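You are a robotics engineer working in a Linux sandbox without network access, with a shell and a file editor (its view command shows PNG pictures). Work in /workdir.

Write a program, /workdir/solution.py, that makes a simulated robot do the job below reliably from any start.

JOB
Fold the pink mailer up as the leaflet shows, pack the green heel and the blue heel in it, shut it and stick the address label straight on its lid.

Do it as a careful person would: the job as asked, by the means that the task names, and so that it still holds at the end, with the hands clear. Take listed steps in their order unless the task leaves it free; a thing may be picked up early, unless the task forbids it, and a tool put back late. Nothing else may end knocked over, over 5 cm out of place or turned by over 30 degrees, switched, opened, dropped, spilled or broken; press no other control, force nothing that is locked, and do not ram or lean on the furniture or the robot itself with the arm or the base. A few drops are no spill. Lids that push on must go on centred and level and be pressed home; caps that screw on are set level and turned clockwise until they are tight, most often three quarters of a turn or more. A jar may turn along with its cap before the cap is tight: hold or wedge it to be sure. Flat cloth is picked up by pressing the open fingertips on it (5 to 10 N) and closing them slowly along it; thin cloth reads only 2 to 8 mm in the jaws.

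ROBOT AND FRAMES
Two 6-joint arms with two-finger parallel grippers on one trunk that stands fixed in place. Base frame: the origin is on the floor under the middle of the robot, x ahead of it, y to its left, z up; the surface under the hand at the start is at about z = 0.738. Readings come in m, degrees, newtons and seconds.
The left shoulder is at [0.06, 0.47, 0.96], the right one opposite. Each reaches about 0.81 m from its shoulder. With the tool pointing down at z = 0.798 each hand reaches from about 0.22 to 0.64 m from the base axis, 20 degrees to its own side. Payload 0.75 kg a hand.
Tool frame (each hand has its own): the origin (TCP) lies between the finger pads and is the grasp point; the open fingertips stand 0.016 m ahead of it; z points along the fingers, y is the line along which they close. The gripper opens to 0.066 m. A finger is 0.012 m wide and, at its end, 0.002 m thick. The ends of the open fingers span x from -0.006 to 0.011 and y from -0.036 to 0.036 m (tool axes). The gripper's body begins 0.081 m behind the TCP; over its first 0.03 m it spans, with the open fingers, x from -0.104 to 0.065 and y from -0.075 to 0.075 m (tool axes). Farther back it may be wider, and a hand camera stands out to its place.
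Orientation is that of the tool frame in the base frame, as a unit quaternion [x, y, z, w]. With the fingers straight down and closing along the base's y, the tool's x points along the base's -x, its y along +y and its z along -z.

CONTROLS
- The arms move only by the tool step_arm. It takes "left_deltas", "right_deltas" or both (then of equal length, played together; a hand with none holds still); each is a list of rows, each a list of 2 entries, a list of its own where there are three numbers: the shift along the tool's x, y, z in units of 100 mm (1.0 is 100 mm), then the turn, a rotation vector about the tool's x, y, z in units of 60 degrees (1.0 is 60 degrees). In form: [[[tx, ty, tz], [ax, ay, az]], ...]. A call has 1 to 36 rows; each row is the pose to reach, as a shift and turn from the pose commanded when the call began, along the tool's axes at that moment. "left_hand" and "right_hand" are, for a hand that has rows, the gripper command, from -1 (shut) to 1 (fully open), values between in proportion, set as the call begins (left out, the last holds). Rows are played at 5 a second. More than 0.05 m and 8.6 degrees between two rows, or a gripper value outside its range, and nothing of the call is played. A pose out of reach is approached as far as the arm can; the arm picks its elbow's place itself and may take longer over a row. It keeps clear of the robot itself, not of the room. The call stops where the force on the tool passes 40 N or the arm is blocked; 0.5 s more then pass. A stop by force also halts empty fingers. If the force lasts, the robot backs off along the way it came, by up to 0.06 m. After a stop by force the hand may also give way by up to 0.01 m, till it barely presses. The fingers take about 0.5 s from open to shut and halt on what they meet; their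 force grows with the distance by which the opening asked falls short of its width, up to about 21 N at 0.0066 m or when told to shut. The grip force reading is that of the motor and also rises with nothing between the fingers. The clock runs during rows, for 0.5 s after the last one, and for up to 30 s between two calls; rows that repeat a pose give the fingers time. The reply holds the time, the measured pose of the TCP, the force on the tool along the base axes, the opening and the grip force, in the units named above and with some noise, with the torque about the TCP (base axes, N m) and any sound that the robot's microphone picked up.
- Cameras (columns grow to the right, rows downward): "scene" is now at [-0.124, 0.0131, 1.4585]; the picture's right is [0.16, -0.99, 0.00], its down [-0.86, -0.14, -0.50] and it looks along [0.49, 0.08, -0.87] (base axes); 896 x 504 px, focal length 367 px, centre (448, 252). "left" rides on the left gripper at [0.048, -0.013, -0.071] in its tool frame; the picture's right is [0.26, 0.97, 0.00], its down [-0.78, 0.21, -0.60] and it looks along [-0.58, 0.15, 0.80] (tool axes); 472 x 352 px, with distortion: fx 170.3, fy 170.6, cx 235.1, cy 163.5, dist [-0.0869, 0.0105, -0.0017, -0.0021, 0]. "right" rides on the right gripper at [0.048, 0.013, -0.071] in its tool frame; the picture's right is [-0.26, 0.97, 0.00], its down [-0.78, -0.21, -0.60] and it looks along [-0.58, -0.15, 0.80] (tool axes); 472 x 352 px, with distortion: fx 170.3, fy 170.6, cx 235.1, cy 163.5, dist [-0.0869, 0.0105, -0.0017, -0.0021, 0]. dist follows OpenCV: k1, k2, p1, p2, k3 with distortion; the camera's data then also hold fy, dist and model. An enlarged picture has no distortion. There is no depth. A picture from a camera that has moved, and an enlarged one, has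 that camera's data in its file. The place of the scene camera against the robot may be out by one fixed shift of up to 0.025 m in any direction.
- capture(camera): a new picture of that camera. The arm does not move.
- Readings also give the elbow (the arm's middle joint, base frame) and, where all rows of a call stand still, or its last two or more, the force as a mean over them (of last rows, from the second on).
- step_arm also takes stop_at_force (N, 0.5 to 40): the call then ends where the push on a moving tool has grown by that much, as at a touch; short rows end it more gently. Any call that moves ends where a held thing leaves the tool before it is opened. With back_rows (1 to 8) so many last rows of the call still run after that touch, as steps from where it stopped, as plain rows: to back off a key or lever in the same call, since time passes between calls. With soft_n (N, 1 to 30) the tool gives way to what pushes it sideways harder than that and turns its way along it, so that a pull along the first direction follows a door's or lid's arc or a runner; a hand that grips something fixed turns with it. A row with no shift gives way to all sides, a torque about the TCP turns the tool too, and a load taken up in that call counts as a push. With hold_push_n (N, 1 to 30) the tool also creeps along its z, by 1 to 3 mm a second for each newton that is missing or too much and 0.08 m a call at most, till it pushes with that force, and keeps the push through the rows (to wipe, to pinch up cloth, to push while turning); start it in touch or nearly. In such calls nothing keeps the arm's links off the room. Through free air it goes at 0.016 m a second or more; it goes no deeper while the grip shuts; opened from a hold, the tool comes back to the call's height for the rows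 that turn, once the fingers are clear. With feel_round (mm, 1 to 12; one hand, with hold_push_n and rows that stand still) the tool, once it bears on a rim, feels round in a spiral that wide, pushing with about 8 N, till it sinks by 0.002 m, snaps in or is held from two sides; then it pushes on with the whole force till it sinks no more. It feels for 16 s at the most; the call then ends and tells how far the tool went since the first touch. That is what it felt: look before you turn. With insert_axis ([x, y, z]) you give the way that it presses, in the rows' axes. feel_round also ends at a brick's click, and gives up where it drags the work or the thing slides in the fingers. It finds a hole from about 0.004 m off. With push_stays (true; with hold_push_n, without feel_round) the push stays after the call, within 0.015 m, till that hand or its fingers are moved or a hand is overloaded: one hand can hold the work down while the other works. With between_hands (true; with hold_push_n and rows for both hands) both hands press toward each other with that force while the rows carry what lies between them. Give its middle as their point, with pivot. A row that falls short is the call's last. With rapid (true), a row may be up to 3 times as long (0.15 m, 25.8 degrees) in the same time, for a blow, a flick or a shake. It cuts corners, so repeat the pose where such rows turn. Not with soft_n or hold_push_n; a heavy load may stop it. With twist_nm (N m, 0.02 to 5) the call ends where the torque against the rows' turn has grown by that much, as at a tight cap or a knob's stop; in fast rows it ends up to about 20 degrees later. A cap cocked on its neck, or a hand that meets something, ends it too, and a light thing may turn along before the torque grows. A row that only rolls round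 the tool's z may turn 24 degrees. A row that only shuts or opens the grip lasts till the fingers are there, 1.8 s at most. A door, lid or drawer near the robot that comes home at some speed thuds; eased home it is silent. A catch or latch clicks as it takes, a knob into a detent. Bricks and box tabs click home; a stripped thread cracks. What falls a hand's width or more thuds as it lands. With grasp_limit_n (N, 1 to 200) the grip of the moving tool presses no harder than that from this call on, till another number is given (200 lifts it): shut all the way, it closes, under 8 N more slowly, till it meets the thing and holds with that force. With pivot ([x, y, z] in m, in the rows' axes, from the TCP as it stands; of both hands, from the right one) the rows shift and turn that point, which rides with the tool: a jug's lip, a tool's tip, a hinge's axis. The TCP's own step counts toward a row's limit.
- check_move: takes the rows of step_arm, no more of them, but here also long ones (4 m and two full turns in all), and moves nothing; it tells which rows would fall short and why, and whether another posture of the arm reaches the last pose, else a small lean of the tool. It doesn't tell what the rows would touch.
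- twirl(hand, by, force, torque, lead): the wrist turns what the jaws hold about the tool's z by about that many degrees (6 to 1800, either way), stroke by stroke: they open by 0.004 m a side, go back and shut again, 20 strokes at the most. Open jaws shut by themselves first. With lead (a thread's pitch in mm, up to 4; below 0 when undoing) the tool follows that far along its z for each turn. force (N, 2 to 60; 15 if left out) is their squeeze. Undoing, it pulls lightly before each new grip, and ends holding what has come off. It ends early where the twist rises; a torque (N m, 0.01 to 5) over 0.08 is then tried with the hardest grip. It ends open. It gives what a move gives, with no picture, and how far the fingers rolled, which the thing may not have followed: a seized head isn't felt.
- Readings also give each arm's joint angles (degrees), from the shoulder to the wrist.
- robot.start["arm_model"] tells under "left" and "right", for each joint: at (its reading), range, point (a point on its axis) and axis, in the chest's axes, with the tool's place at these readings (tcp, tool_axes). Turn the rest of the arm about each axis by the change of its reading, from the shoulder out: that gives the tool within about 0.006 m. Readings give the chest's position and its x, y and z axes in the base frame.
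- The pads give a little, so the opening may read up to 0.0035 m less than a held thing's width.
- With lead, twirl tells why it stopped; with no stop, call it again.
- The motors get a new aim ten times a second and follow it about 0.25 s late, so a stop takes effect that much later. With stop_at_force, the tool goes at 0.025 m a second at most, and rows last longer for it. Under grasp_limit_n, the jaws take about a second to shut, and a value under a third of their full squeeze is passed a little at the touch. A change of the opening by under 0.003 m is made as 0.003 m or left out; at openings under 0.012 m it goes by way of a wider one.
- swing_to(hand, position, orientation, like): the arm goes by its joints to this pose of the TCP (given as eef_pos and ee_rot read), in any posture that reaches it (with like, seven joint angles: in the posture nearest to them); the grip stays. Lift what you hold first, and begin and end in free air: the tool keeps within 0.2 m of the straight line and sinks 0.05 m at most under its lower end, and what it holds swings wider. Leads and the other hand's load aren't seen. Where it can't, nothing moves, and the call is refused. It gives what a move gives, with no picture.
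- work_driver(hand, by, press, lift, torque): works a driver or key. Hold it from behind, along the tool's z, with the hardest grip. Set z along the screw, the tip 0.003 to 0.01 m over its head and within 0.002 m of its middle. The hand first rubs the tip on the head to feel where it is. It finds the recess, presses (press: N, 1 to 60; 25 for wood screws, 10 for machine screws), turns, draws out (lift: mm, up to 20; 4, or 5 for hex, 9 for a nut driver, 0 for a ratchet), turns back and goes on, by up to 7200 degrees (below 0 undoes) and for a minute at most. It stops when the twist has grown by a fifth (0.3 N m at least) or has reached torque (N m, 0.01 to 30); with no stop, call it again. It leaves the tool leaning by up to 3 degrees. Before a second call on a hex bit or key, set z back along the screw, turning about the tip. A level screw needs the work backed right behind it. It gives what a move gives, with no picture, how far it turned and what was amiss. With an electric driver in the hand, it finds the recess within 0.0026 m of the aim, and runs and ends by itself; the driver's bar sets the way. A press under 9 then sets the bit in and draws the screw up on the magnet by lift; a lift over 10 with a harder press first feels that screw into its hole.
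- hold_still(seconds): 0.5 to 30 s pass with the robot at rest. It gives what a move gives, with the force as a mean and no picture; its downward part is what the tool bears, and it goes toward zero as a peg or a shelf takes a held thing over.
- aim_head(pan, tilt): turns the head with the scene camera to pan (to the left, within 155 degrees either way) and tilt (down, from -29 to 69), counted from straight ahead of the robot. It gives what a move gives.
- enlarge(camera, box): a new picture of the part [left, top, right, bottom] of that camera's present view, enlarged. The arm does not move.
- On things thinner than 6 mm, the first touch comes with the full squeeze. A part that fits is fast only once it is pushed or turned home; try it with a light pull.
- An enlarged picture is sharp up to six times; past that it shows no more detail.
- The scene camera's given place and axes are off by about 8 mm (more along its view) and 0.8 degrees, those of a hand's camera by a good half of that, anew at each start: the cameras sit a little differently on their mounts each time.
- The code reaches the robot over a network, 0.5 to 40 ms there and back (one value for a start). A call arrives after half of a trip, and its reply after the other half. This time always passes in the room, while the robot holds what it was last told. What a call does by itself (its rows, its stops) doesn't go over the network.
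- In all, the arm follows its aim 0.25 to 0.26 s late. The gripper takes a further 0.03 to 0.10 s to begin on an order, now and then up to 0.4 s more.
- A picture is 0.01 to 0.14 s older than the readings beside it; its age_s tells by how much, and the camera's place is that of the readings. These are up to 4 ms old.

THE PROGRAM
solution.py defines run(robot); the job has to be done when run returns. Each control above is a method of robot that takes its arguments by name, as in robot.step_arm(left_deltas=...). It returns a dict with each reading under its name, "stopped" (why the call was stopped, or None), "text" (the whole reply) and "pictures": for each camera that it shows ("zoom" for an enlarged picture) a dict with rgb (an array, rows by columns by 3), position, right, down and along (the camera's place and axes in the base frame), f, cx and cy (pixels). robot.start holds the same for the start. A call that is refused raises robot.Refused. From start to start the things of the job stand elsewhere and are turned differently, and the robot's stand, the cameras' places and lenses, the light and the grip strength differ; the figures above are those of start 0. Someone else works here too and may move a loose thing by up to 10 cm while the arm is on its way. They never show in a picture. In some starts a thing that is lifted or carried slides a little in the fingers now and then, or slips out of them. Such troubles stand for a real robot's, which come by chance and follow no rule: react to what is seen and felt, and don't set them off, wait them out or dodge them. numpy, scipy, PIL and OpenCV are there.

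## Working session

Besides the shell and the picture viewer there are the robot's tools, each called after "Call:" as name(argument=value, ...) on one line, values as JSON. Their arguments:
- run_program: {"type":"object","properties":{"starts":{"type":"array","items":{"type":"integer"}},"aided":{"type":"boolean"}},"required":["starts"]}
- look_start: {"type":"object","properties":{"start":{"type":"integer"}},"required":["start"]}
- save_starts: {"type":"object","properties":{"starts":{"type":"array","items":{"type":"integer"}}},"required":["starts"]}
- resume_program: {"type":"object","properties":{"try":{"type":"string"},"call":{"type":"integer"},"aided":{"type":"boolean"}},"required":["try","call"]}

Start 0 reads:
clock: 0.0
left_eef_pos: [0.354, 0.2919, 1.0534]
left_ee_rot: [0.001, 1.0, 0.003, -0.004]
left_ft_force: [0.0, -0.2, 0.5]
left_moment: [-0.03, 0.07, 0.0]
left_width: 0.0659
left_grip_force: 0.1
left_joint angles: [31.3, -2.5, 0.0, 94.3, -0.1, 88.9, 31.2]
left_elbow: [0.1, 0.446, 1.2619]
right_eef_pos: [0.2893, -0.0213, 1.0601]
right_ee_rot: [-0.001, 1.0, -0.005, -0.004]
right_ft_force: [0.0, -0.4, -0.1]
right_moment: [-0.01, 0.0, -0.02]
right_width: 0.0659
right_grip_force: 0.0
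right_joint angles: [62.8, 34.6, 0.0, 38.5, 0.2, 107.6, 62.8]
right_elbow: [0.1601, -0.2751, 1.173]
chest position: [0.0002, -0.0, 0.9601]
chest axes: [[1.0, 0.0, 0.0], [0.0, 1.0, 0.0], [0.0, 0.0, 1.0]]
head pan, tilt: [9.0, 60.3]
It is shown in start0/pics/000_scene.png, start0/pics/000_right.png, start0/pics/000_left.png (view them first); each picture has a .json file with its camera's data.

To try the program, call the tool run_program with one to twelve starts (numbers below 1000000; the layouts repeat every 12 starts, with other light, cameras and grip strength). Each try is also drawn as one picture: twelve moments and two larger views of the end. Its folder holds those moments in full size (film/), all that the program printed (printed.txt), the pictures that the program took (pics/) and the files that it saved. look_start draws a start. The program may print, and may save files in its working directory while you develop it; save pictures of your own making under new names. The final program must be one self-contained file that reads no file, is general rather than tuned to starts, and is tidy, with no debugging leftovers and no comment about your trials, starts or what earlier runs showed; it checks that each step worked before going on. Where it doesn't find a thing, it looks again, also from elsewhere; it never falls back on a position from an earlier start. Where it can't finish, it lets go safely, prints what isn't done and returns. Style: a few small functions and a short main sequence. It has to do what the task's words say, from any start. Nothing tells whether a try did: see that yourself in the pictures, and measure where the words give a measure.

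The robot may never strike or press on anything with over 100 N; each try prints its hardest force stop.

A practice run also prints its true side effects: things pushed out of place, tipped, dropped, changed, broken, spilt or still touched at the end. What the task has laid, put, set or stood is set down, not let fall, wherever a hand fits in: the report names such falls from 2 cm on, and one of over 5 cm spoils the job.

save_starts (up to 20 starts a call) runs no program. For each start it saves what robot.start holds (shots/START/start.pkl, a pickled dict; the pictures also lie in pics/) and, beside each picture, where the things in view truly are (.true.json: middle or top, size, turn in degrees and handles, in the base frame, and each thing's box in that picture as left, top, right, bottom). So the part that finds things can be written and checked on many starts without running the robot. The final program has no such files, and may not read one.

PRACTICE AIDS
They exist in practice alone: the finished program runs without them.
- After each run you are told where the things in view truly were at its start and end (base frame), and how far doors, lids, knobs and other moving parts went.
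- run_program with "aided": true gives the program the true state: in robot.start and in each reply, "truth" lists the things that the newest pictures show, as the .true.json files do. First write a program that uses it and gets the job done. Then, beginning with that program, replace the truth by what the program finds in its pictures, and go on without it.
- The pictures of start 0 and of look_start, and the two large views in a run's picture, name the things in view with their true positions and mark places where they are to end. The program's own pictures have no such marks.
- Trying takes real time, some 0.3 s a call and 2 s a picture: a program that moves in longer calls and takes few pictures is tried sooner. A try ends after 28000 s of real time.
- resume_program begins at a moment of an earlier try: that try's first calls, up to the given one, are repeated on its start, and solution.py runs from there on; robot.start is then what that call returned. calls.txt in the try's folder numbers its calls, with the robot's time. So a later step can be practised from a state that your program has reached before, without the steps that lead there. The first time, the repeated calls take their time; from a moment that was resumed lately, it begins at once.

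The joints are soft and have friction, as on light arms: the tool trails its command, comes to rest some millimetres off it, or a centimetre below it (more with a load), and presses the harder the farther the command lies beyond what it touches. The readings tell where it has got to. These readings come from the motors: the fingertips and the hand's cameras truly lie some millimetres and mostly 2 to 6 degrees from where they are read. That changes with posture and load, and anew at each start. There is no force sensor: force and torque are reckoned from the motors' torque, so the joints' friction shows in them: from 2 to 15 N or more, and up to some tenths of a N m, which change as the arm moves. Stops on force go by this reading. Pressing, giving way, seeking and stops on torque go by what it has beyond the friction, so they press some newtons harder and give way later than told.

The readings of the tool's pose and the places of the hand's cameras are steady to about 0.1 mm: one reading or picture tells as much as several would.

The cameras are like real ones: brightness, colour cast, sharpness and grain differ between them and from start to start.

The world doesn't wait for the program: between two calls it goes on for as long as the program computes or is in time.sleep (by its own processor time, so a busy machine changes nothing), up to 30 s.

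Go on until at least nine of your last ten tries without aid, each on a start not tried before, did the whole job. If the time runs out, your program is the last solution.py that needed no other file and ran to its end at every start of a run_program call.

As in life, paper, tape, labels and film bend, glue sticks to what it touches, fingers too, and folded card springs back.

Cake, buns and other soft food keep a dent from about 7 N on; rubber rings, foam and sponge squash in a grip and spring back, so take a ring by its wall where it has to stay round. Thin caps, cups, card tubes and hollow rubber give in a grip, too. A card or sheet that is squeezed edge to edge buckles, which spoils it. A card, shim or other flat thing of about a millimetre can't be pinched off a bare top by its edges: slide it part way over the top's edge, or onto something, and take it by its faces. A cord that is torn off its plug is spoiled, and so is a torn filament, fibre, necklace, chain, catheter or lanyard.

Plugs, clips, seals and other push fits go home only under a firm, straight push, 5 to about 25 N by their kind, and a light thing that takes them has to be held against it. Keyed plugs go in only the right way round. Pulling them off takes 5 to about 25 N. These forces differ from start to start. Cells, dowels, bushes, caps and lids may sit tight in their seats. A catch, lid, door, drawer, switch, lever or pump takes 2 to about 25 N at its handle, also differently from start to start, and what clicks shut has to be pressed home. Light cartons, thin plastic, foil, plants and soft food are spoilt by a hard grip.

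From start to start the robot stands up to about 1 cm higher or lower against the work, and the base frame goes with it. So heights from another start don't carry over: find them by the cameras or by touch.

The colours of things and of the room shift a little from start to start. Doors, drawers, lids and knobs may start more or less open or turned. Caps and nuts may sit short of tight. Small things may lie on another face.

```bash
cd /workdir; ls -laR . | head -50; cat start0/pics/*.json; nproc; free -g; python3 -c "import sys, numpy, scipy, cv2; print(sys.version, numpy.__version__, scipy.__version__, cv2.__version__)"
```

```text
.:
total 16
drwxr-xr-x  4 agent agent 4096 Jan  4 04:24 .
drwxr-xr-x 22 root  root  4096 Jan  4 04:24 ..
drwxr-xr-x  2 agent agent 4096 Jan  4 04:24 pics
drwxr-xr-x  3 agent agent 4096 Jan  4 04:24 start0

./pics:
total 8
drwxr-xr-x 2 agent agent 4096 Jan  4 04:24 .
drwxr-xr-x 4 agent agent 4096 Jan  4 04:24 ..

./start0:
total 12
drwxr-xr-x 3 agent agent 4096 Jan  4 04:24 .
drwxr-xr-x 4 agent agent 4096 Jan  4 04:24 ..
drwxr-xr-x 2 agent agent 4096 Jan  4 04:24 pics

./start0/pics:
total 1148
drwxr-xr-x 2 agent agent   4096 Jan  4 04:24 .
drwxr-xr-x 3 agent agent   4096 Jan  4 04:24 ..
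-rw-r--r-- 1 agent agent    278 Jan  1  1970 000_left.json
-rw-r--r-- 1 agent agent 226129 Jan  1  1970 000_left.png
-rw-r--r-- 1 agent agent    279 Jan  1  1970 000_right.json
-rw-r--r-- 1 agent agent 284054 Jan  1  1970 000_right.png
-rw-r--r-- 1 agent agent    198 Jan  1  1970 000_scene.json
-rw-r--r-- 1 agent agent 634972 Jan  1  1970 000_scene.png
{"position": [0.3058, 0.2786, 1.1254], "right": [-0.2541, 0.9671, 0.0094], "down": [0.7804, 0.1993, 0.5926], "along": [0.5713, 0.1579, -0.8054], "f": 170.3, "cx": 235.1, "cy": 163.5, "fy": 170.6, "dist": [-0.0869, 0.0105, -0.0017, -0.0021, 0], "model": "radial", "age_s": 0.042}{"position": [0.2424, -0.008, 1.1321], "right": [0.2556, 0.9667, -0.0128], "down": [0.7802, -0.1985, 0.5932], "along": [0.5708, -0.1615, -0.805], "f": 170.3, "cx": 235.1, "cy": 163.5, "fy": 170.6, "dist": [-0.0869, 0.0105, -0.0017, -0.0021, 0], "model": "radial", "age_s": 0.016}{"position": [-0.124, 0.0131, 1.4585], "right": [0.1559, -0.9878, 0.0], "down": [-0.8576, -0.1354, -0.4962], "along": [0.4901, 0.0774, -0.8682], "f": 366.9, "cx": 448.0, "cy": 252.0, "age_s": 0.021}2
               total        used        free      shared  buff/cache   available
Mem:               3           0           3           0           0           3
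Swap:              0           0           0
3.13.15 (main, Aug  5 2026, 12:25:43) [GCC 15.3.0] 2.3.5 1.16.1 4.12.0
```

View /workdir/start0/pics/000_scene.png

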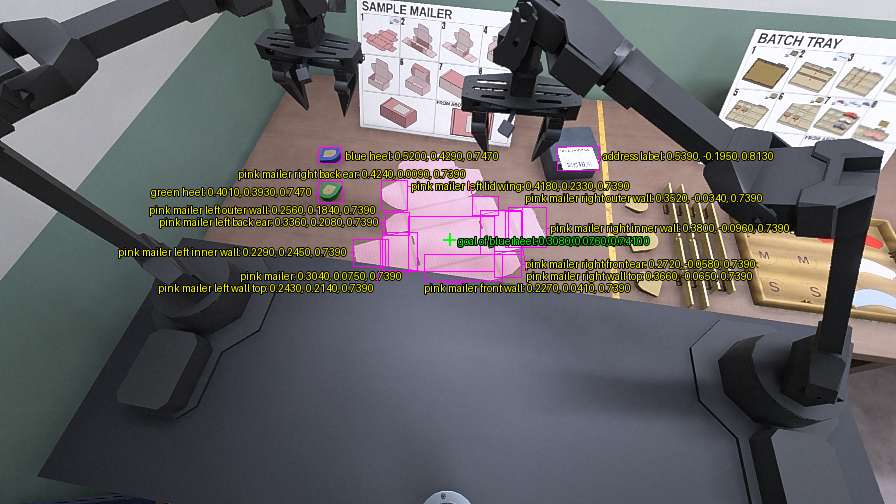

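View /workdir/start0/pics/000_left.png

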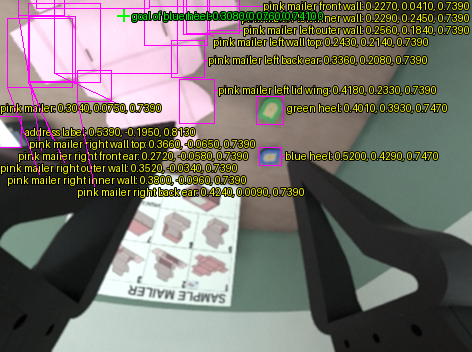

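View /workdir/start0/pics/000_right.png

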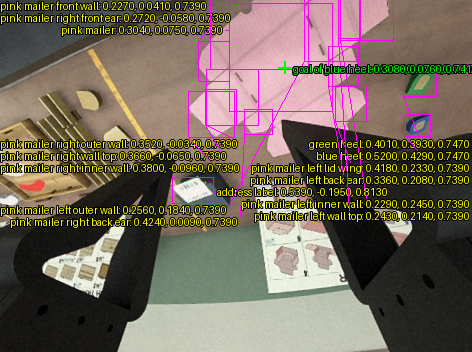

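Call:
save_starts(starts=[0,1,2,3,4,5,6,7,8,9,10,11])

```text
shots/0: start.pkl, pics/000_scene.true.json, pics/000_right.true.json, pics/000_left.true.json
shots/1: start.pkl, pics/000_scene.true.json, pics/000_right.true.json, pics/000_left.true.json
shots/2: start.pkl, pics/000_scene.true.json, pics/000_right.true.json, pics/000_left.true.json
shots/3: start.pkl, pics/000_scene.true.json, pics/000_right.true.json, pics/000_left.true.json
shots/4: start.pkl, pics/000_scene.true.json, pics/000_right.true.json, pics/000_left.true.json
shots/5: start.pkl, pics/000_scene.true.json, pics/000_right.true.json, pics/000_left.true.json
shots/6: start.pkl, pics/000_scene.true.json, pics/000_right.true.json, pics/000_left.true.json
shots/7: start.pkl, pics/000_scene.true.json, pics/000_right.true.json, pics/000_left.true.json
shots/8: start.pkl, pics/000_scene.true.json, pics/000_right.true.json, pics/000_left.true.json
shots/9: start.pkl, pics/000_scene.true.json, pics/000_right.true.json, pics/000_left.true.json
shots/10: start.pkl, pics/000_scene.true.json, pics/000_right.true.json, pics/000_left.true.json
shots/11: start.pkl, pics/000_scene.true.json, pics/000_right.true.json, pics/000_left.true.json
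```

```bash
cd /workdir; ls -R shots | head -40; cat shots/0/pics/*scene*true.json
```

```text
shots:
0
1
10
11
2
3
4
5
6
7
8
9

shots/0:
pics
start.pkl

shots/0/pics:
000_left.json
000_left.png
000_left.true.json
000_right.json
000_right.png
000_right.true.json
000_scene.json
000_scene.png
000_scene.true.json

shots/1:
pics
start.pkl

shots/1/pics:
000_left.json
000_left.png
000_left.true.json
000_right.json
000_right.png
000_right.true.json
{"time_s": 0.0, "things": [{"name": "pink mailer", "centre": [0.304, 0.075, 0.739], "size": [0.176, 0.108, 0.003], "yaw": -66.0, "tilt": 0, "foot_top_z": [0.738, 0.741], "box": [408, 216, 494, 271]}, {"name": "green heel", "centre": [0.401, 0.393, 0.747], "size": [0.055, 0.047, 0.019], "yaw": 170.0, "tilt": 0, "foot_top_z": [0.738, 0.757], "box": [318, 181, 342, 202]}, {"name": "pink mailer inside", "top": [0.308, 0.076, 0.741], "size": [0.132, 0.081], "yaw": -66.0}, {"name": "blue heel", "centre": [0.52, 0.429, 0.747], "size": [0.055, 0.047, 0.019], "yaw": -83.0, "tilt": 0, "foot_top_z": [0.738, 0.757], "box": [319, 147, 341, 163]}, {"name": "address label", "centre": [0.539, -0.195, 0.813], "size": [0.085, 0.07, 0.0], "yaw": -77.0, "tilt": 0, "foot_top_z": [0.813, 0.814], "box": [557, 146, 599, 170]}, {"name": "pink mailer right front ear", "centre": [0.272, -0.058, 0.739], "handles": [[0.283, -0.073, 0.739]], "moves": "turns", "axis": [-0.91, -0.4, 0.0], "pivot": [0.261, -0.037, 0.739], "now": -0.0, "shut_open": [90.0, 0.0], "box": [494, 251, 521, 277]}, {"name": "pink mailer left lid wing", "centre": [0.418, 0.233, 0.739], "handles": [[0.419, 0.257, 0.739]], "moves": "turns", "axis": [0.91, 0.4, 0.0], "pivot": [0.425, 0.212, 0.739], "now": 0.0, "shut_open": [90.0, 0.0], "box": [381, 180, 407, 210]}, {"name": "pink mailer left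 back ear", "centre": [0.336, 0.208, 0.739], "handles": [[0.326, 0.223, 0.739]], "moves": "turns", "axis": [0.91, 0.4, 0.0], "pivot": [0.348, 0.187, 0.739], "now": 0.0, "shut_open": [90.0, 0.0], "box": [385, 212, 409, 235]}, {"name": "pink mailer right outer wall", "centre": [0.352, -0.034, 0.739], "moves": "turns", "axis": [-0.91, -0.4, 0.0], "pivot": [0.34, -0.006, 0.739], "now": -0.0, "shut_open": [90.0, 0.0], "box": [480, 210, 521, 254]}, {"name": "pink mailer front wall", "centre": [0.227, 0.041, 0.739], "moves": "turns", "axis": [-0.4, 0.91, 0.0], "pivot": [0.255, 0.053, 0.739], "now": 0.0, "shut_open": [90.0, 0.0], "box": [424, 254, 502, 281]}, {"name": "pink mailer right wall top", "centre": [0.366, -0.065, 0.739], "moves": "turns", "axis": [-0.91, -0.4, 0.0], "pivot": [0.365, -0.062, 0.739], "now": 0.0, "shut_open": [90.0, 0.0], "box": [505, 211, 522, 247]}, {"name": "pink mailer right inner wall", "centre": [0.38, -0.096, 0.739], "handles": [[0.389, -0.116, 0.739]], "moves": "turns", "axis": [-0.91, -0.4, 0.0], "pivot": [0.367, -0.068, 0.739], "now": 0.0, "shut_open": [90.0, 0.0], "box": [508, 207, 546, 247]}, {"name": "pink mailer left inner wall", "centre": [0.229, 0.245, 0.739], "handles": [[0.22, 0.265, 0.739]], "moves": "turns", "axis": [0.91, 0.4, 0.0], "pivot": [0.241, 0.217, 0.739], "now": 0.0, "shut_open": [90.0, 0.0], "box": [353, 239, 385, 266]}, {"name": "pink mailer left wall top", "centre": [0.243, 0.214, 0.739], "moves": "turns", "axis": [0.91, 0.4, 0.0], "pivot": [0.244, 0.211, 0.739], "now": 0.0, "shut_open": [90.0, 0.0], "box": [380, 239, 388, 266]}, {"name": "pink mailer left outer wall", "centre": [0.256, 0.184, 0.739], "moves": "turns", "axis": [0.91, 0.4, 0.0], "pivot": [0.269, 0.155, 0.739], "now": -0.0, "shut_open": [90.0, 0.0], "box": [382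, 232, 417, 270]}, {"name": "pink mailer right back ear", "centre": [0.424, 0.009, 0.739], "handles": [[0.428, -0.009, 0.739]], "moves": "turns", "axis": [-0.91, -0.4, 0.0], "pivot": [0.417, 0.031, 0.739], "now": 0.0, "shut_open": [90.0, 0.0], "box": [472, 196, 498, 215]}]}
```

```bash
cd /workdir; python3 -c "
import pickle, json, numpy as np
np.set_printoptions(precision=4, suppress=True)
d=pickle.load(open('shots/0/start.pkl','rb'))
for k,v in d.items():
    if k=='pictures':
        for c,p in v.items(): print(c,{a:(b.shape if a=='rgb' else b) for a,b in p.items()})
    else: print(k, v)
for s in range(12):
    print('---',s)
    d=pickle.load(open(f'shots/{s}/start.pkl','rb'))
    print(d['left_eef_pos'], d['right_eef_pos'], d['pictures']['scene']['position'])
    seen={}
    for c in ['scene','left','right']:
        for t in json.load(open(f'shots/{s}/pics/000_{c}.true.json'))['things']:
            seen.setdefault(t['name'],t)
    for n,t in seen.items():
        if 'size' in t: print(n, t.get('centre',t.get('top')), t['size'], t['yaw'], t.get('tilt'))
    print([n.replace('pink mailer ','') for n,t in seen.items() if 'size' not in t])
"

```

```text
stopped None
text clock: 0.0
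left_eef_pos: [0.354, 0.2919, 1.0534]
left_ee_rot: [0.001, 1.0, 0.003, -0.004]
left_ft_force: [0.0, -0.2, 0.5]
left_moment: [-0.03, 0.07, 0.0]
left_width: 0.0659
left_grip_force: 0.1
left_joint angles: [31.3, -2.5, 0.0, 94.3, -0.1, 88.9, 31.2]
left_elbow: [0.1, 0.446, 1.2619]
right_eef_pos: [0.2893, -0.0213, 1.0601]
right_ee_rot: [-0.001, 1.0, -0.005, -0.004]
right_ft_force: [0.0, -0.4, -0.1]
right_moment: [-0.01, 0.0, -0.02]
right_width: 0.0659
right_grip_force: 0.0
right_joint angles: [62.8, 34.6, 0.0, 38.5, 0.2, 107.6, 62.8]
right_elbow: [0.1601, -0.2751, 1.173]
chest position: [0.0002, -0.0, 0.9601]
chest axes: [[1.0, 0.0, 0.0], [0.0, 1.0, 0.0], [0.0, 0.0, 1.0]]
head pan, tilt: [9.0, 60.3]
clock 0.0
left_eef_pos [0.354, 0.2919, 1.0534]
left_ee_rot [0.001, 1.0, 0.003, -0.004]
left_ft_force [0.0, -0.2, 0.5]
left_moment [-0.03, 0.07, 0.0]
left_width 0.0659
left_grip_force 0.1
left_joint angles [31.3, -2.5, 0.0, 94.3, -0.1, 88.9, 31.2]
left_elbow [0.1, 0.446, 1.2619]
right_eef_pos [0.2893, -0.0213, 1.0601]
right_ee_rot [-0.001, 1.0, -0.005, -0.004]
right_ft_force [0.0, -0.4, -0.1]
right_moment [-0.01, 0.0, -0.02]
right_width 0.0659
right_grip_force 0.0
right_joint angles [62.8, 34.6, 0.0, 38.5, 0.2, 107.6, 62.8]
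right_elbow [0.1601, -0.2751, 1.173]
chest position [0.0002, -0.0, 0.9601]
chest axes [[1.0, 0.0, 0.0], [0.0, 1.0, 0.0], [0.0, 0.0, 1.0]]
head pan, tilt [9.0, 60.3]
scene {'position': array([-0.124 ,  0.0131,  1.4585]), 'right': array([ 0.1559, -0.9878,  0.    ]), 'down': array([-0.8576, -0.1354, -0.4962]), 'along': array([ 0.4901,  0.0774, -0.8682]), 'f': 366.9, 'cx': 448.0, 'cy': 252.0, 'age_s': 0.021, 'rgb': (504, 896, 3)}
right {'position': array([ 0.2424, -0.008 ,  1.1321]), 'right': array([ 0.2556,  0.9667, -0.0128]), 'down': array([ 0.7802, -0.1985,  0.5932]), 'along': array([ 0.5708, -0.1615, -0.805 ]), 'f': 170.3, 'cx': 235.1, 'cy': 163.5, 'fy': 170.6, 'dist': array([-0.0869,  0.0105, -0.0017, -0.0021,  0.    ]), 'model': 'radial', 'age_s': 0.016, 'rgb': (352, 472, 3)}
left {'position': array([0.3058, 0.2786, 1.1254]), 'right': array([-0.2541,  0.9671,  0.0094]), 'down': array([0.7804, 0.1993, 0.5926]), 'along': array([ 0.5713,  0.1579, -0.8054]), 'f': 170.3, 'cx': 235.1, 'cy': 163.5, 'fy': 170.6, 'dist': array([-0.0869,  0.0105, -0.0017, -0.0021,  0.    ]), 'model': 'radial', 'age_s': 0.042, 'rgb': (352, 472, 3)}
arm_model {'left': {'at': [31.26, -2.53, 0.0, 94.31, -0.1, 88.89, 31.16], 'range': [[-175.0, 175.0], [-104.0, 70.0], [0.0, 0.0], [2.0, 178.0], [-175.0, 175.0], [-105.0, 126.0], [-175.0, 175.0]], 'point': [[0.06, 0.47, -0.048], [0.06, 0.47, 0.0], [0.06, 0.47, 0.0], [0.0995, 0.446, 0.3023], [0.2704, 0.3423, 0.2961], [0.3559, 0.2904, 0.293], [0.3549, 0.2912, 0.1883]], 'axis': [[0.0, 0.0, -1.0], [0.5189, 0.8548, 0.0], [0.0, 0.0, 0.0], [0.5189, 0.8548, 0.0], [-0.8544, 0.5187, 0.0311], [0.519, 0.8548, 0.0018], [0.009, -0.0076, 0.9999]], 'slides': [False, False, False, False, False, False, False], 'tcp': [0.3541, 0.2919, 0.0933], 'tool_axes': [[-1.0, 0.0011,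 0.0082], [0.0011, 1.0, 0.0076], [-0.0082, 0.0076, -0.9999]]}, 'right': {'at': [62.84, 34.62, 0.0, 38.54, 0.2, 107.65, 62.79], 'range': [[-175.0, 175.0], [-104.0, 70.0], [0.0, 0.0], [2.0, 178.0], [-175.0, 175.0], [-105.0, 126.0], [-175.0, 175.0]], 'point': [[0.06, -0.47, -0.0481], [0.06, -0.47, 0.0], [0.06, -0.47, 0.0], [0.1602, -0.2747, 0.213], [0.2475, -0.1044, 0.271], [0.2912, -0.0193, 0.2999], [0.2902, -0.0204, 0.1952]], 'axis': [[0.0, 0.0, 1.0], [-0.8898, 0.4564, 0.0], [0.0, 0.0, 0.0], [-0.8898, 0.4564, 0.0], [0.4369, 0.8516, 0.2897], [-0.8902, 0.4555, 0.0034], [-0.0094, -0.011, -0.9999]], 'slides': [False, False, False, False, False, False, False], 'tcp': [0.2894, -0.0215, 0.1002], 'tool_axes': [[-1.0, -0.0011, 0.0087], [-0.0012, 0.9999, -0.011], [-0.0087, -0.011, -0.9999]]}}
--- 0
[0.354, 0.2919, 1.0534] [0.2893, -0.0213, 1.0601] [-0.124   0.0131  1.4585]
pink mailer [0.304, 0.075, 0.739] [0.176, 0.108, 0.003] -66.0 0
green heel [0.401, 0.393, 0.747] [0.055, 0.047, 0.019] 170.0 0
pink mailer inside [0.308, 0.076, 0.741] [0.132, 0.081] -66.0 None
blue heel [0.52, 0.429, 0.747] [0.055, 0.047, 0.019] -83.0 0
address label [0.539, -0.195, 0.813] [0.085, 0.07, 0.0] -77.0 0
['right front ear', 'left lid wing', 'left back ear', 'right outer wall', 'front wall', 'right wall top', 'right inner wall', 'left inner wall', 'left wall top', 'left outer wall', 'right back ear']
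--- 1
[0.4358, 0.3497, 0.9864] [0.3505, -0.0545, 1.0364] [-0.1346  0.0145  1.4506]
pink mailer [0.28, 0.078, 0.738] [0.176, 0.108, 0.003] -79.0 0
green heel [0.448, 0.291, 0.746] [0.055, 0.047, 0.019] 17.0 0
pink mailer inside [0.284, 0.079, 0.739] [0.132, 0.081] -79.0 None
blue heel [0.368, 0.299, 0.746] [0.055, 0.047, 0.019] -74.0 0
address label [0.425, -0.22, 0.812] [0.085, 0.07, 0.0] -77.0 0
label feeder [0.472, -0.209, 0.774] [0.12, 0.118, 0.075] -77.0 0
['left lid wing', 'right wall top', 'left back ear', 'right outer wall', 'right back ear', 'right inner wall', 'left inner wall', 'right front ear', 'right lid wing', 'left wall top']
--- 2
[0.2702, 0.4194, 1.0723] [0.2853, 0.049, 0.9516] [-0.1142 -0.0021  1.4669]
pink mailer [0.23, 0.229, 0.745] [0.176, 0.108, 0.003] -90.0 0
green heel [0.47, 0.399, 0.753] [0.055, 0.047, 0.019] 98.0 0
pink mailer inside [0.234, 0.229, 0.746] [0.132, 0.081] -90.0 None
blue heel [0.392, 0.496, 0.753] [0.055, 0.047, 0.019] 48.0 0
address label [0.418, -0.128, 0.819] [0.085, 0.07, 0.0] -87.0 0
label feeder [0.466, -0.126, 0.781] [0.12, 0.118, 0.075] -87.0 0
['right inner wall', 'right wall top', 'right back ear', 'right outer wall', 'right lid wing', 'right front ear', 'back wall', 'lid', 'front wall', 'left inner wall']
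--- 3
[0.3377, 0.247, 1.073] [0.3519, -0.0408, 1.0173] [-0.1254  0.028   1.4604]
pink mailer [0.337, 0.037, 0.745] [0.176, 0.108, 0.003] -104.0 0
green heel [0.36, 0.385, 0.753] [0.055, 0.047, 0.019] -7.0 0
pink mailer inside [0.341, 0.036, 0.747] [0.132, 0.081] -104.0 None
blue heel [0.531, 0.244, 0.753] [0.055, 0.047, 0.019] 15.0 0
address label [0.428, -0.192, 0.819] [0.085, 0.07, 0.0] -121.0 0
label feeder [0.469, -0.217, 0.781] [0.12, 0.118, 0.075] -121.0 0
['right outer wall', 'right back ear', 'right wall top', 'back wall', 'right inner wall', 'right front ear', 'right lid wing', 'front wall', 'lid', 'left back ear']
--- 4
[0.2756, 0.3752, 1.0622] [0.2868, 0.0395, 0.9454] [-0.1045  0.0208  1.4813]
pink mailer [0.317, 0.14, 0.74] [0.176, 0.108, 0.003] -85.0 0
green heel [0.278, 0.424, 0.748] [0.055, 0.047, 0.019] -126.0 0
pink mailer inside [0.321, 0.14, 0.741] [0.132, 0.081] -85.0 None
blue heel [0.441, 0.366, 0.748] [0.055, 0.047, 0.019] -170.0 0
address label [0.427, -0.138, 0.814] [0.085, 0.07, 0.0] -90.0 0
['right front ear', 'right outer wall', 'right wall top', 'right inner wall', 'front wall', 'right back ear', 'back wall', 'left front ear', 'right lid wing', 'left outer wall', 'lid']
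--- 5
[0.3374, 0.4252, 0.9987] [0.2881, 0.0292, 0.947] [-0.1151  0.0013  1.466 ]
pink mailer [0.318, 0.194, 0.74] [0.176, 0.108, 0.003] -78.0 0
green heel [0.323, 0.469, 0.748] [0.055, 0.047, 0.019] -149.0 0
pink mailer inside [0.322, 0.195, 0.741] [0.132, 0.081] -78.0 None
blue heel [0.469, 0.424, 0.748] [0.055, 0.047, 0.019] -29.0 0
address label [0.445, -0.222, 0.814] [0.085, 0.07, 0.0] -82.0 0
['right front ear', 'right wall top', 'right inner wall', 'right outer wall', 'right back ear', 'front wall', 'left inner wall', 'left wall top', 'left back ear', 'left outer wall', 'back wall']
--- 6
[0.4069, 0.4253, 1.0007] [0.2891, -0.0197, 1.064] [-0.1226  0.0306  1.4639]
pink mailer [0.338, 0.098, 0.74] [0.176, 0.108, 0.003] -59.0 0
green heel [0.276, 0.383, 0.748] [0.055, 0.047, 0.019] 11.0 0
pink mailer inside [0.342, 0.1, 0.741] [0.132, 0.081] -59.0 None
blue heel [0.436, 0.388, 0.748] [0.055, 0.047, 0.019] 112.0 0
address label [0.458, -0.162, 0.814] [0.085, 0.07, 0.0] -107.0 0
['left lid wing', 'right front ear', 'left back ear', 'front wall', 'right outer wall', 'right wall top', 'left inner wall', 'right inner wall', 'tuck flap', 'left wall top', 'lid']
--- 7
[0.3297, 0.3673, 1.0468] [0.2884, 0.0175, 0.9423] [-0.133  -0.001   1.4507]
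pink mailer [0.235, 0.121, 0.735] [0.176, 0.108, 0.003] -78.0 0
green heel [0.437, 0.334, 0.743] [0.055, 0.047, 0.019] 168.0 0
pink mailer inside [0.239, 0.121, 0.737] [0.132, 0.081] -78.0 None
blue heel [0.333, 0.338, 0.743] [0.055, 0.047, 0.019] -107.0 0
address label [0.353, -0.206, 0.809] [0.085, 0.07, 0.0] -87.0 0
label feeder [0.401, -0.203, 0.771] [0.12, 0.118, 0.075] -87.0 0
['right outer wall', 'right back ear', 'right wall top', 'right inner wall', 'right front ear', 'back wall', 'right lid wing', 'front wall', 'lid', 'left back ear']
--- 8
[0.292, 0.3774, 1.0368] [0.2867, 0.041, 0.9657] [-0.1065  0.0099  1.4765]
pink mailer [0.306, 0.218, 0.738] [0.176, 0.108, 0.003] -85.0 0
green heel [0.341, 0.497, 0.746] [0.055, 0.047, 0.019] -90.0 0
pink mailer inside [0.31, 0.218, 0.739] [0.132, 0.081] -85.0 None
blue heel [0.249, 0.503, 0.746] [0.055, 0.047, 0.019] -23.0 0
address label [0.41, -0.137, 0.812] [0.085, 0.07, 0.0] -108.0 0
['right inner wall', 'right wall top', 'right outer wall', 'right front ear', 'right back ear', 'front wall', 'left wall top', 'left inner wall', 'left outer wall', 'back wall', 'right lid wing']
--- 9
[0.3605, 0.443, 1.029] [0.3534, -0.0114, 0.9536] [-0.1283  0.0198  1.4561]
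pink mailer [0.273, 0.095, 0.748] [0.176, 0.108, 0.003] -54.0 0
green heel [0.329, 0.494, 0.756] [0.055, 0.047, 0.019] 84.0 0
pink mailer inside [0.276, 0.098, 0.749] [0.132, 0.081] -54.0 None
blue heel [0.386, 0.374, 0.756] [0.055, 0.047, 0.019] 122.0 0
address label [0.488, -0.182, 0.822] [0.085, 0.07, 0.0] -100.0 0
label feeder [0.535, -0.191, 0.784] [0.12, 0.118, 0.075] -100.0 0
['right outer wall', 'right wall top', 'right inner wall', 'right back ear', 'right front ear', 'back wall', 'front wall', 'right lid wing', 'lid', 'left outer wall']
--- 10
[0.3606, 0.4518, 0.9917] [0.2893, 0.0083, 0.9829] [-0.1172  0.0105  1.4645]
pink mailer [0.302, 0.197, 0.744] [0.176, 0.108, 0.003] -91.0 0
green heel [0.371, 0.496, 0.752] [0.055, 0.047, 0.019] 30.0 0
pink mailer inside [0.306, 0.197, 0.746] [0.132, 0.081] -91.0 None
blue heel [0.416, 0.33, 0.754] [0.055, 0.047, 0.019] 69.0 5
address label [0.493, -0.153, 0.818] [0.085, 0.07, 0.0] -60.0 0
['right inner wall', 'right wall top', 'right outer wall', 'left inner wall', 'right front ear', 'right back ear', 'left wall top', 'left outer wall', 'left back ear', 'right lid wing', 'left lid wing']
--- 11
[0.3257, 0.4755, 1.0217] [0.2849, 0.0501, 0.9391] [-0.1243 -0.0024  1.4574]
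pink mailer [0.337, 0.186, 0.733] [0.176, 0.108, 0.003] -118.0 0
green heel [0.36, 0.471, 0.741] [0.055, 0.047, 0.019] 0.0 0
pink mailer inside [0.34, 0.184, 0.735] [0.132, 0.081] -118.0 None
blue heel [0.436, 0.503, 0.741] [0.055, 0.047, 0.019] 100.0 0
address label [0.438, -0.143, 0.807] [0.085, 0.07, 0.0] -79.0 0
['right wall top', 'right outer wall', 'right inner wall', 'right back ear', 'right front ear', 'back wall', 'right lid wing', 'front wall', 'lid', 'left front ear', 'left inner wall']
```

```bash
cd /workdir; python3 -c "
import cv2, numpy as np, pickle
ims=[pickle.load(open(f'shots/{s}/start.pkl','rb'))['pictures']['scene']['rgb'][:,:,::-1] for s in range(12)]
for k in range(2):
    g=np.vstack([np.hstack(ims[6*k+2*i:6*k+2*i+2]) for i in range(3)])
    cv2.imwrite(f'/workdir/pics/grid{k}.png',g)
"

```

```text
(no output)
```

View /workdir/pics/grid0.png

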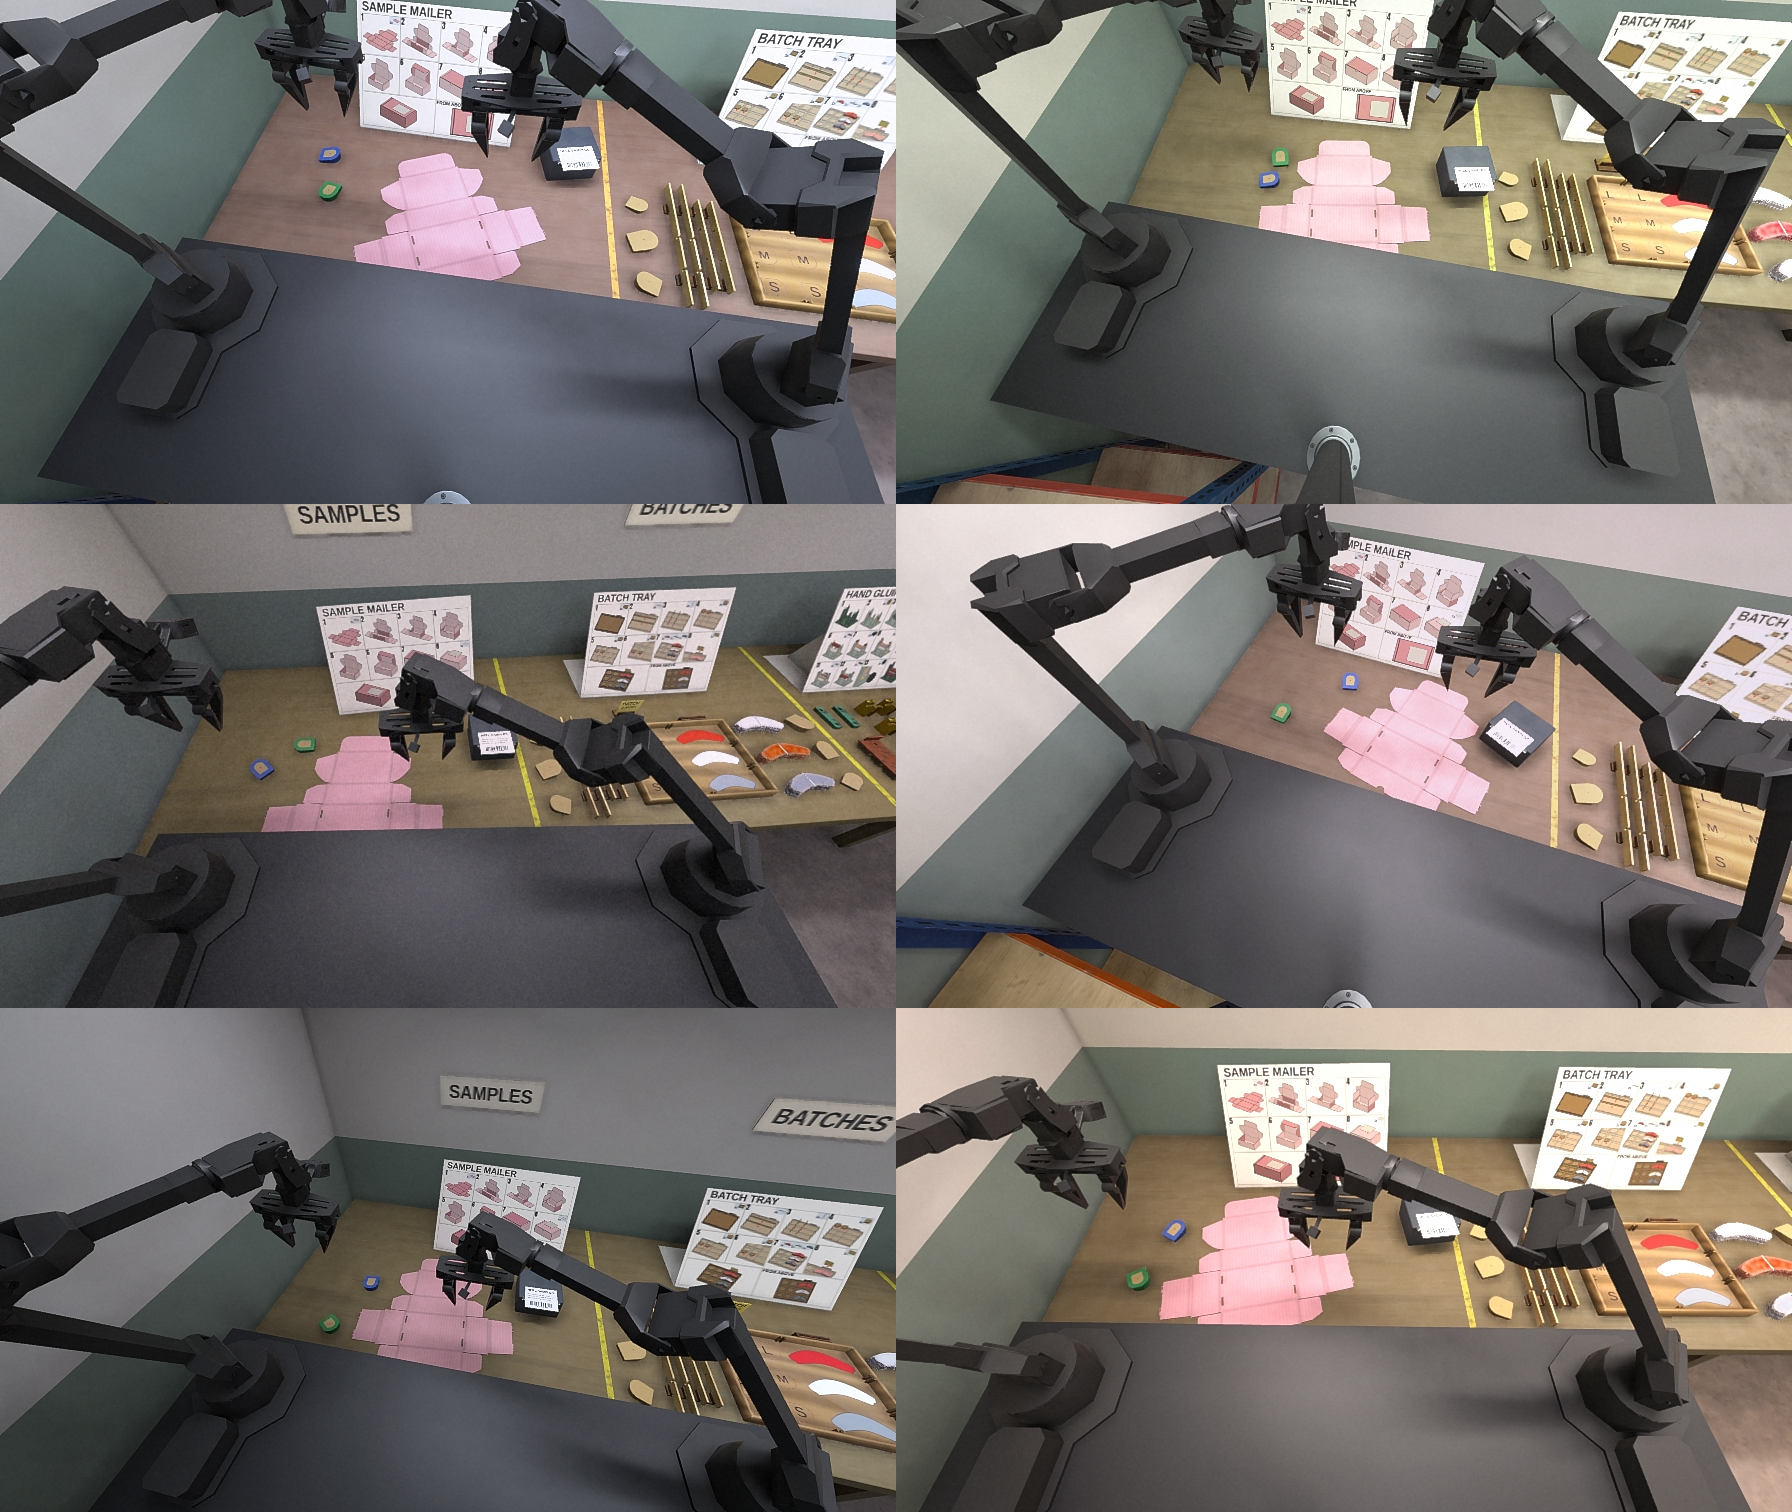

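View /workdir/pics/grid1.png

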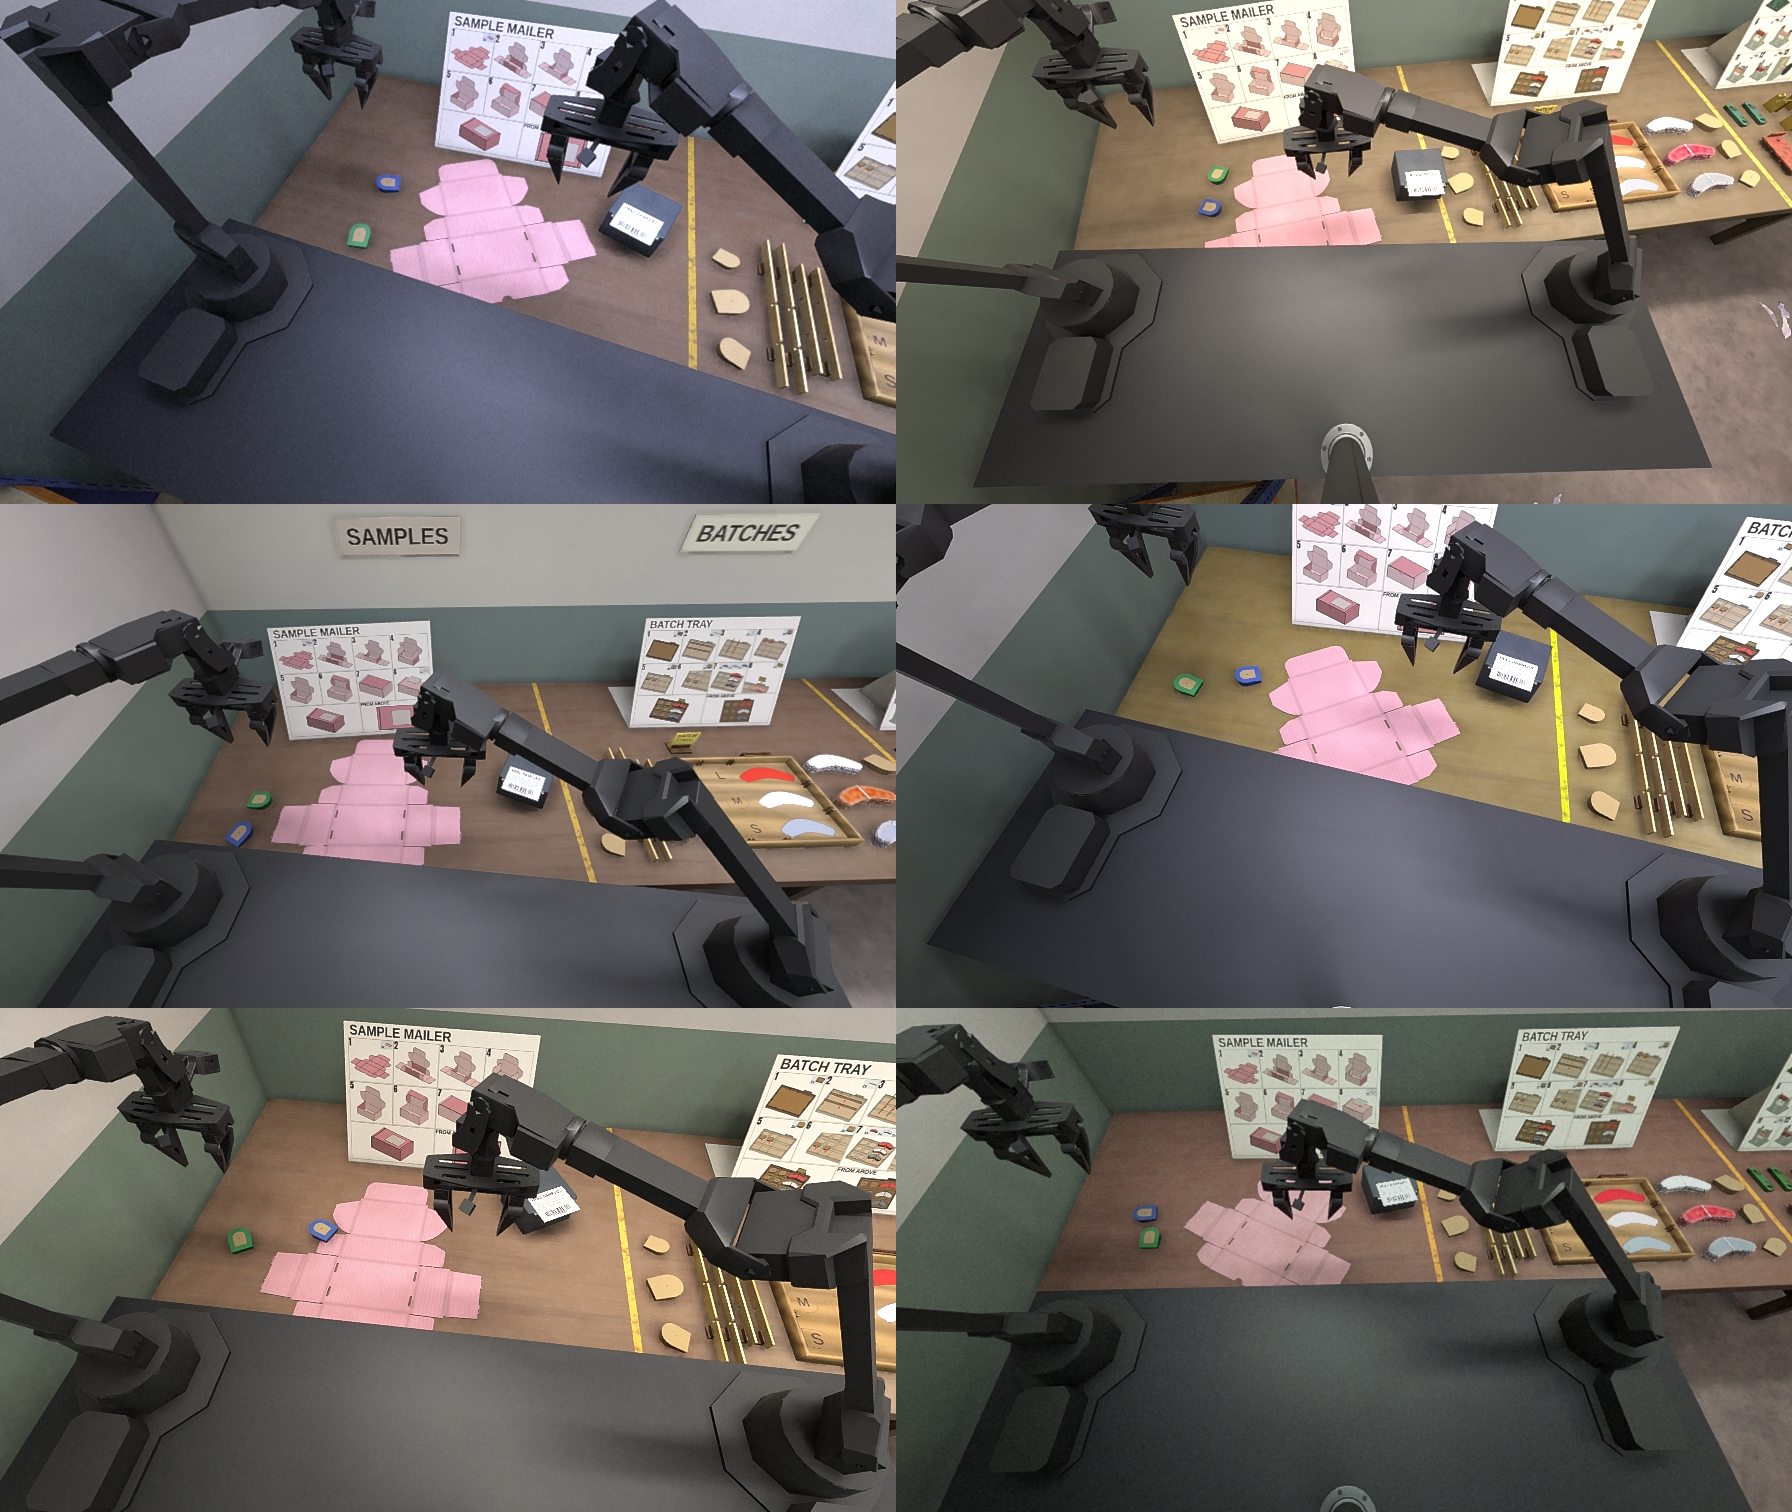

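```bash
cd /workdir; cat > solution.py <<'EOF'
import numpy as np, json
from scipy.spatial.transform import Rotation as R
def run(robot):
    s=robot.start
    print(json.dumps(s.get('truth'))[:200])
    r=robot.swing_to(hand='right',position=[0.30,-0.40,1.05],orientation=[0,1,0,0])
    print(r['text'])
    r=robot.swing_to(hand='left',position=[0.30,0.55,1.05],orientation=[0,1,0,0])
    print(r['text'])
    r=robot.aim_head(pan=5,tilt=45)
    print(r['text'])
    r=robot.capture(camera='scene')
    print(r['text'])
    p=r['pictures']['scene']
    def proj(X):
        d=np.array(X)-p['position']; z=d@p['along']
        return p['cx']+p['f']*(d@p['right'])/z, p['cy']+p['f']*(d@p['down'])/z
    print(json.dumps(r.get('truth')))
    for X,w,h in [([0.68,0.12,0.88],100,75),([0.68,0.2,0.95],50,35),([0.68,0.04,0.95],50,35),([0.66,0.2,0.82],50,35),([0.66,0.04,0.82],50,35),([0.34,0.09,0.74],120,80),([0.55,-0.19,0.8],50,35),([0.46,0.41,0.74],50,35)]:
        u,v=proj(X)
        r=robot.enlarge(camera='scene',box=[int(u-w),int(v-h),int(u+w),int(v+h)])
        print(r['text'], r['pictures']['zoom']['rgb'].shape, {k:v for k,v in r['pictures']['zoom'].items() if k!='rgb'})
EOF
```

```text
(no output)
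```

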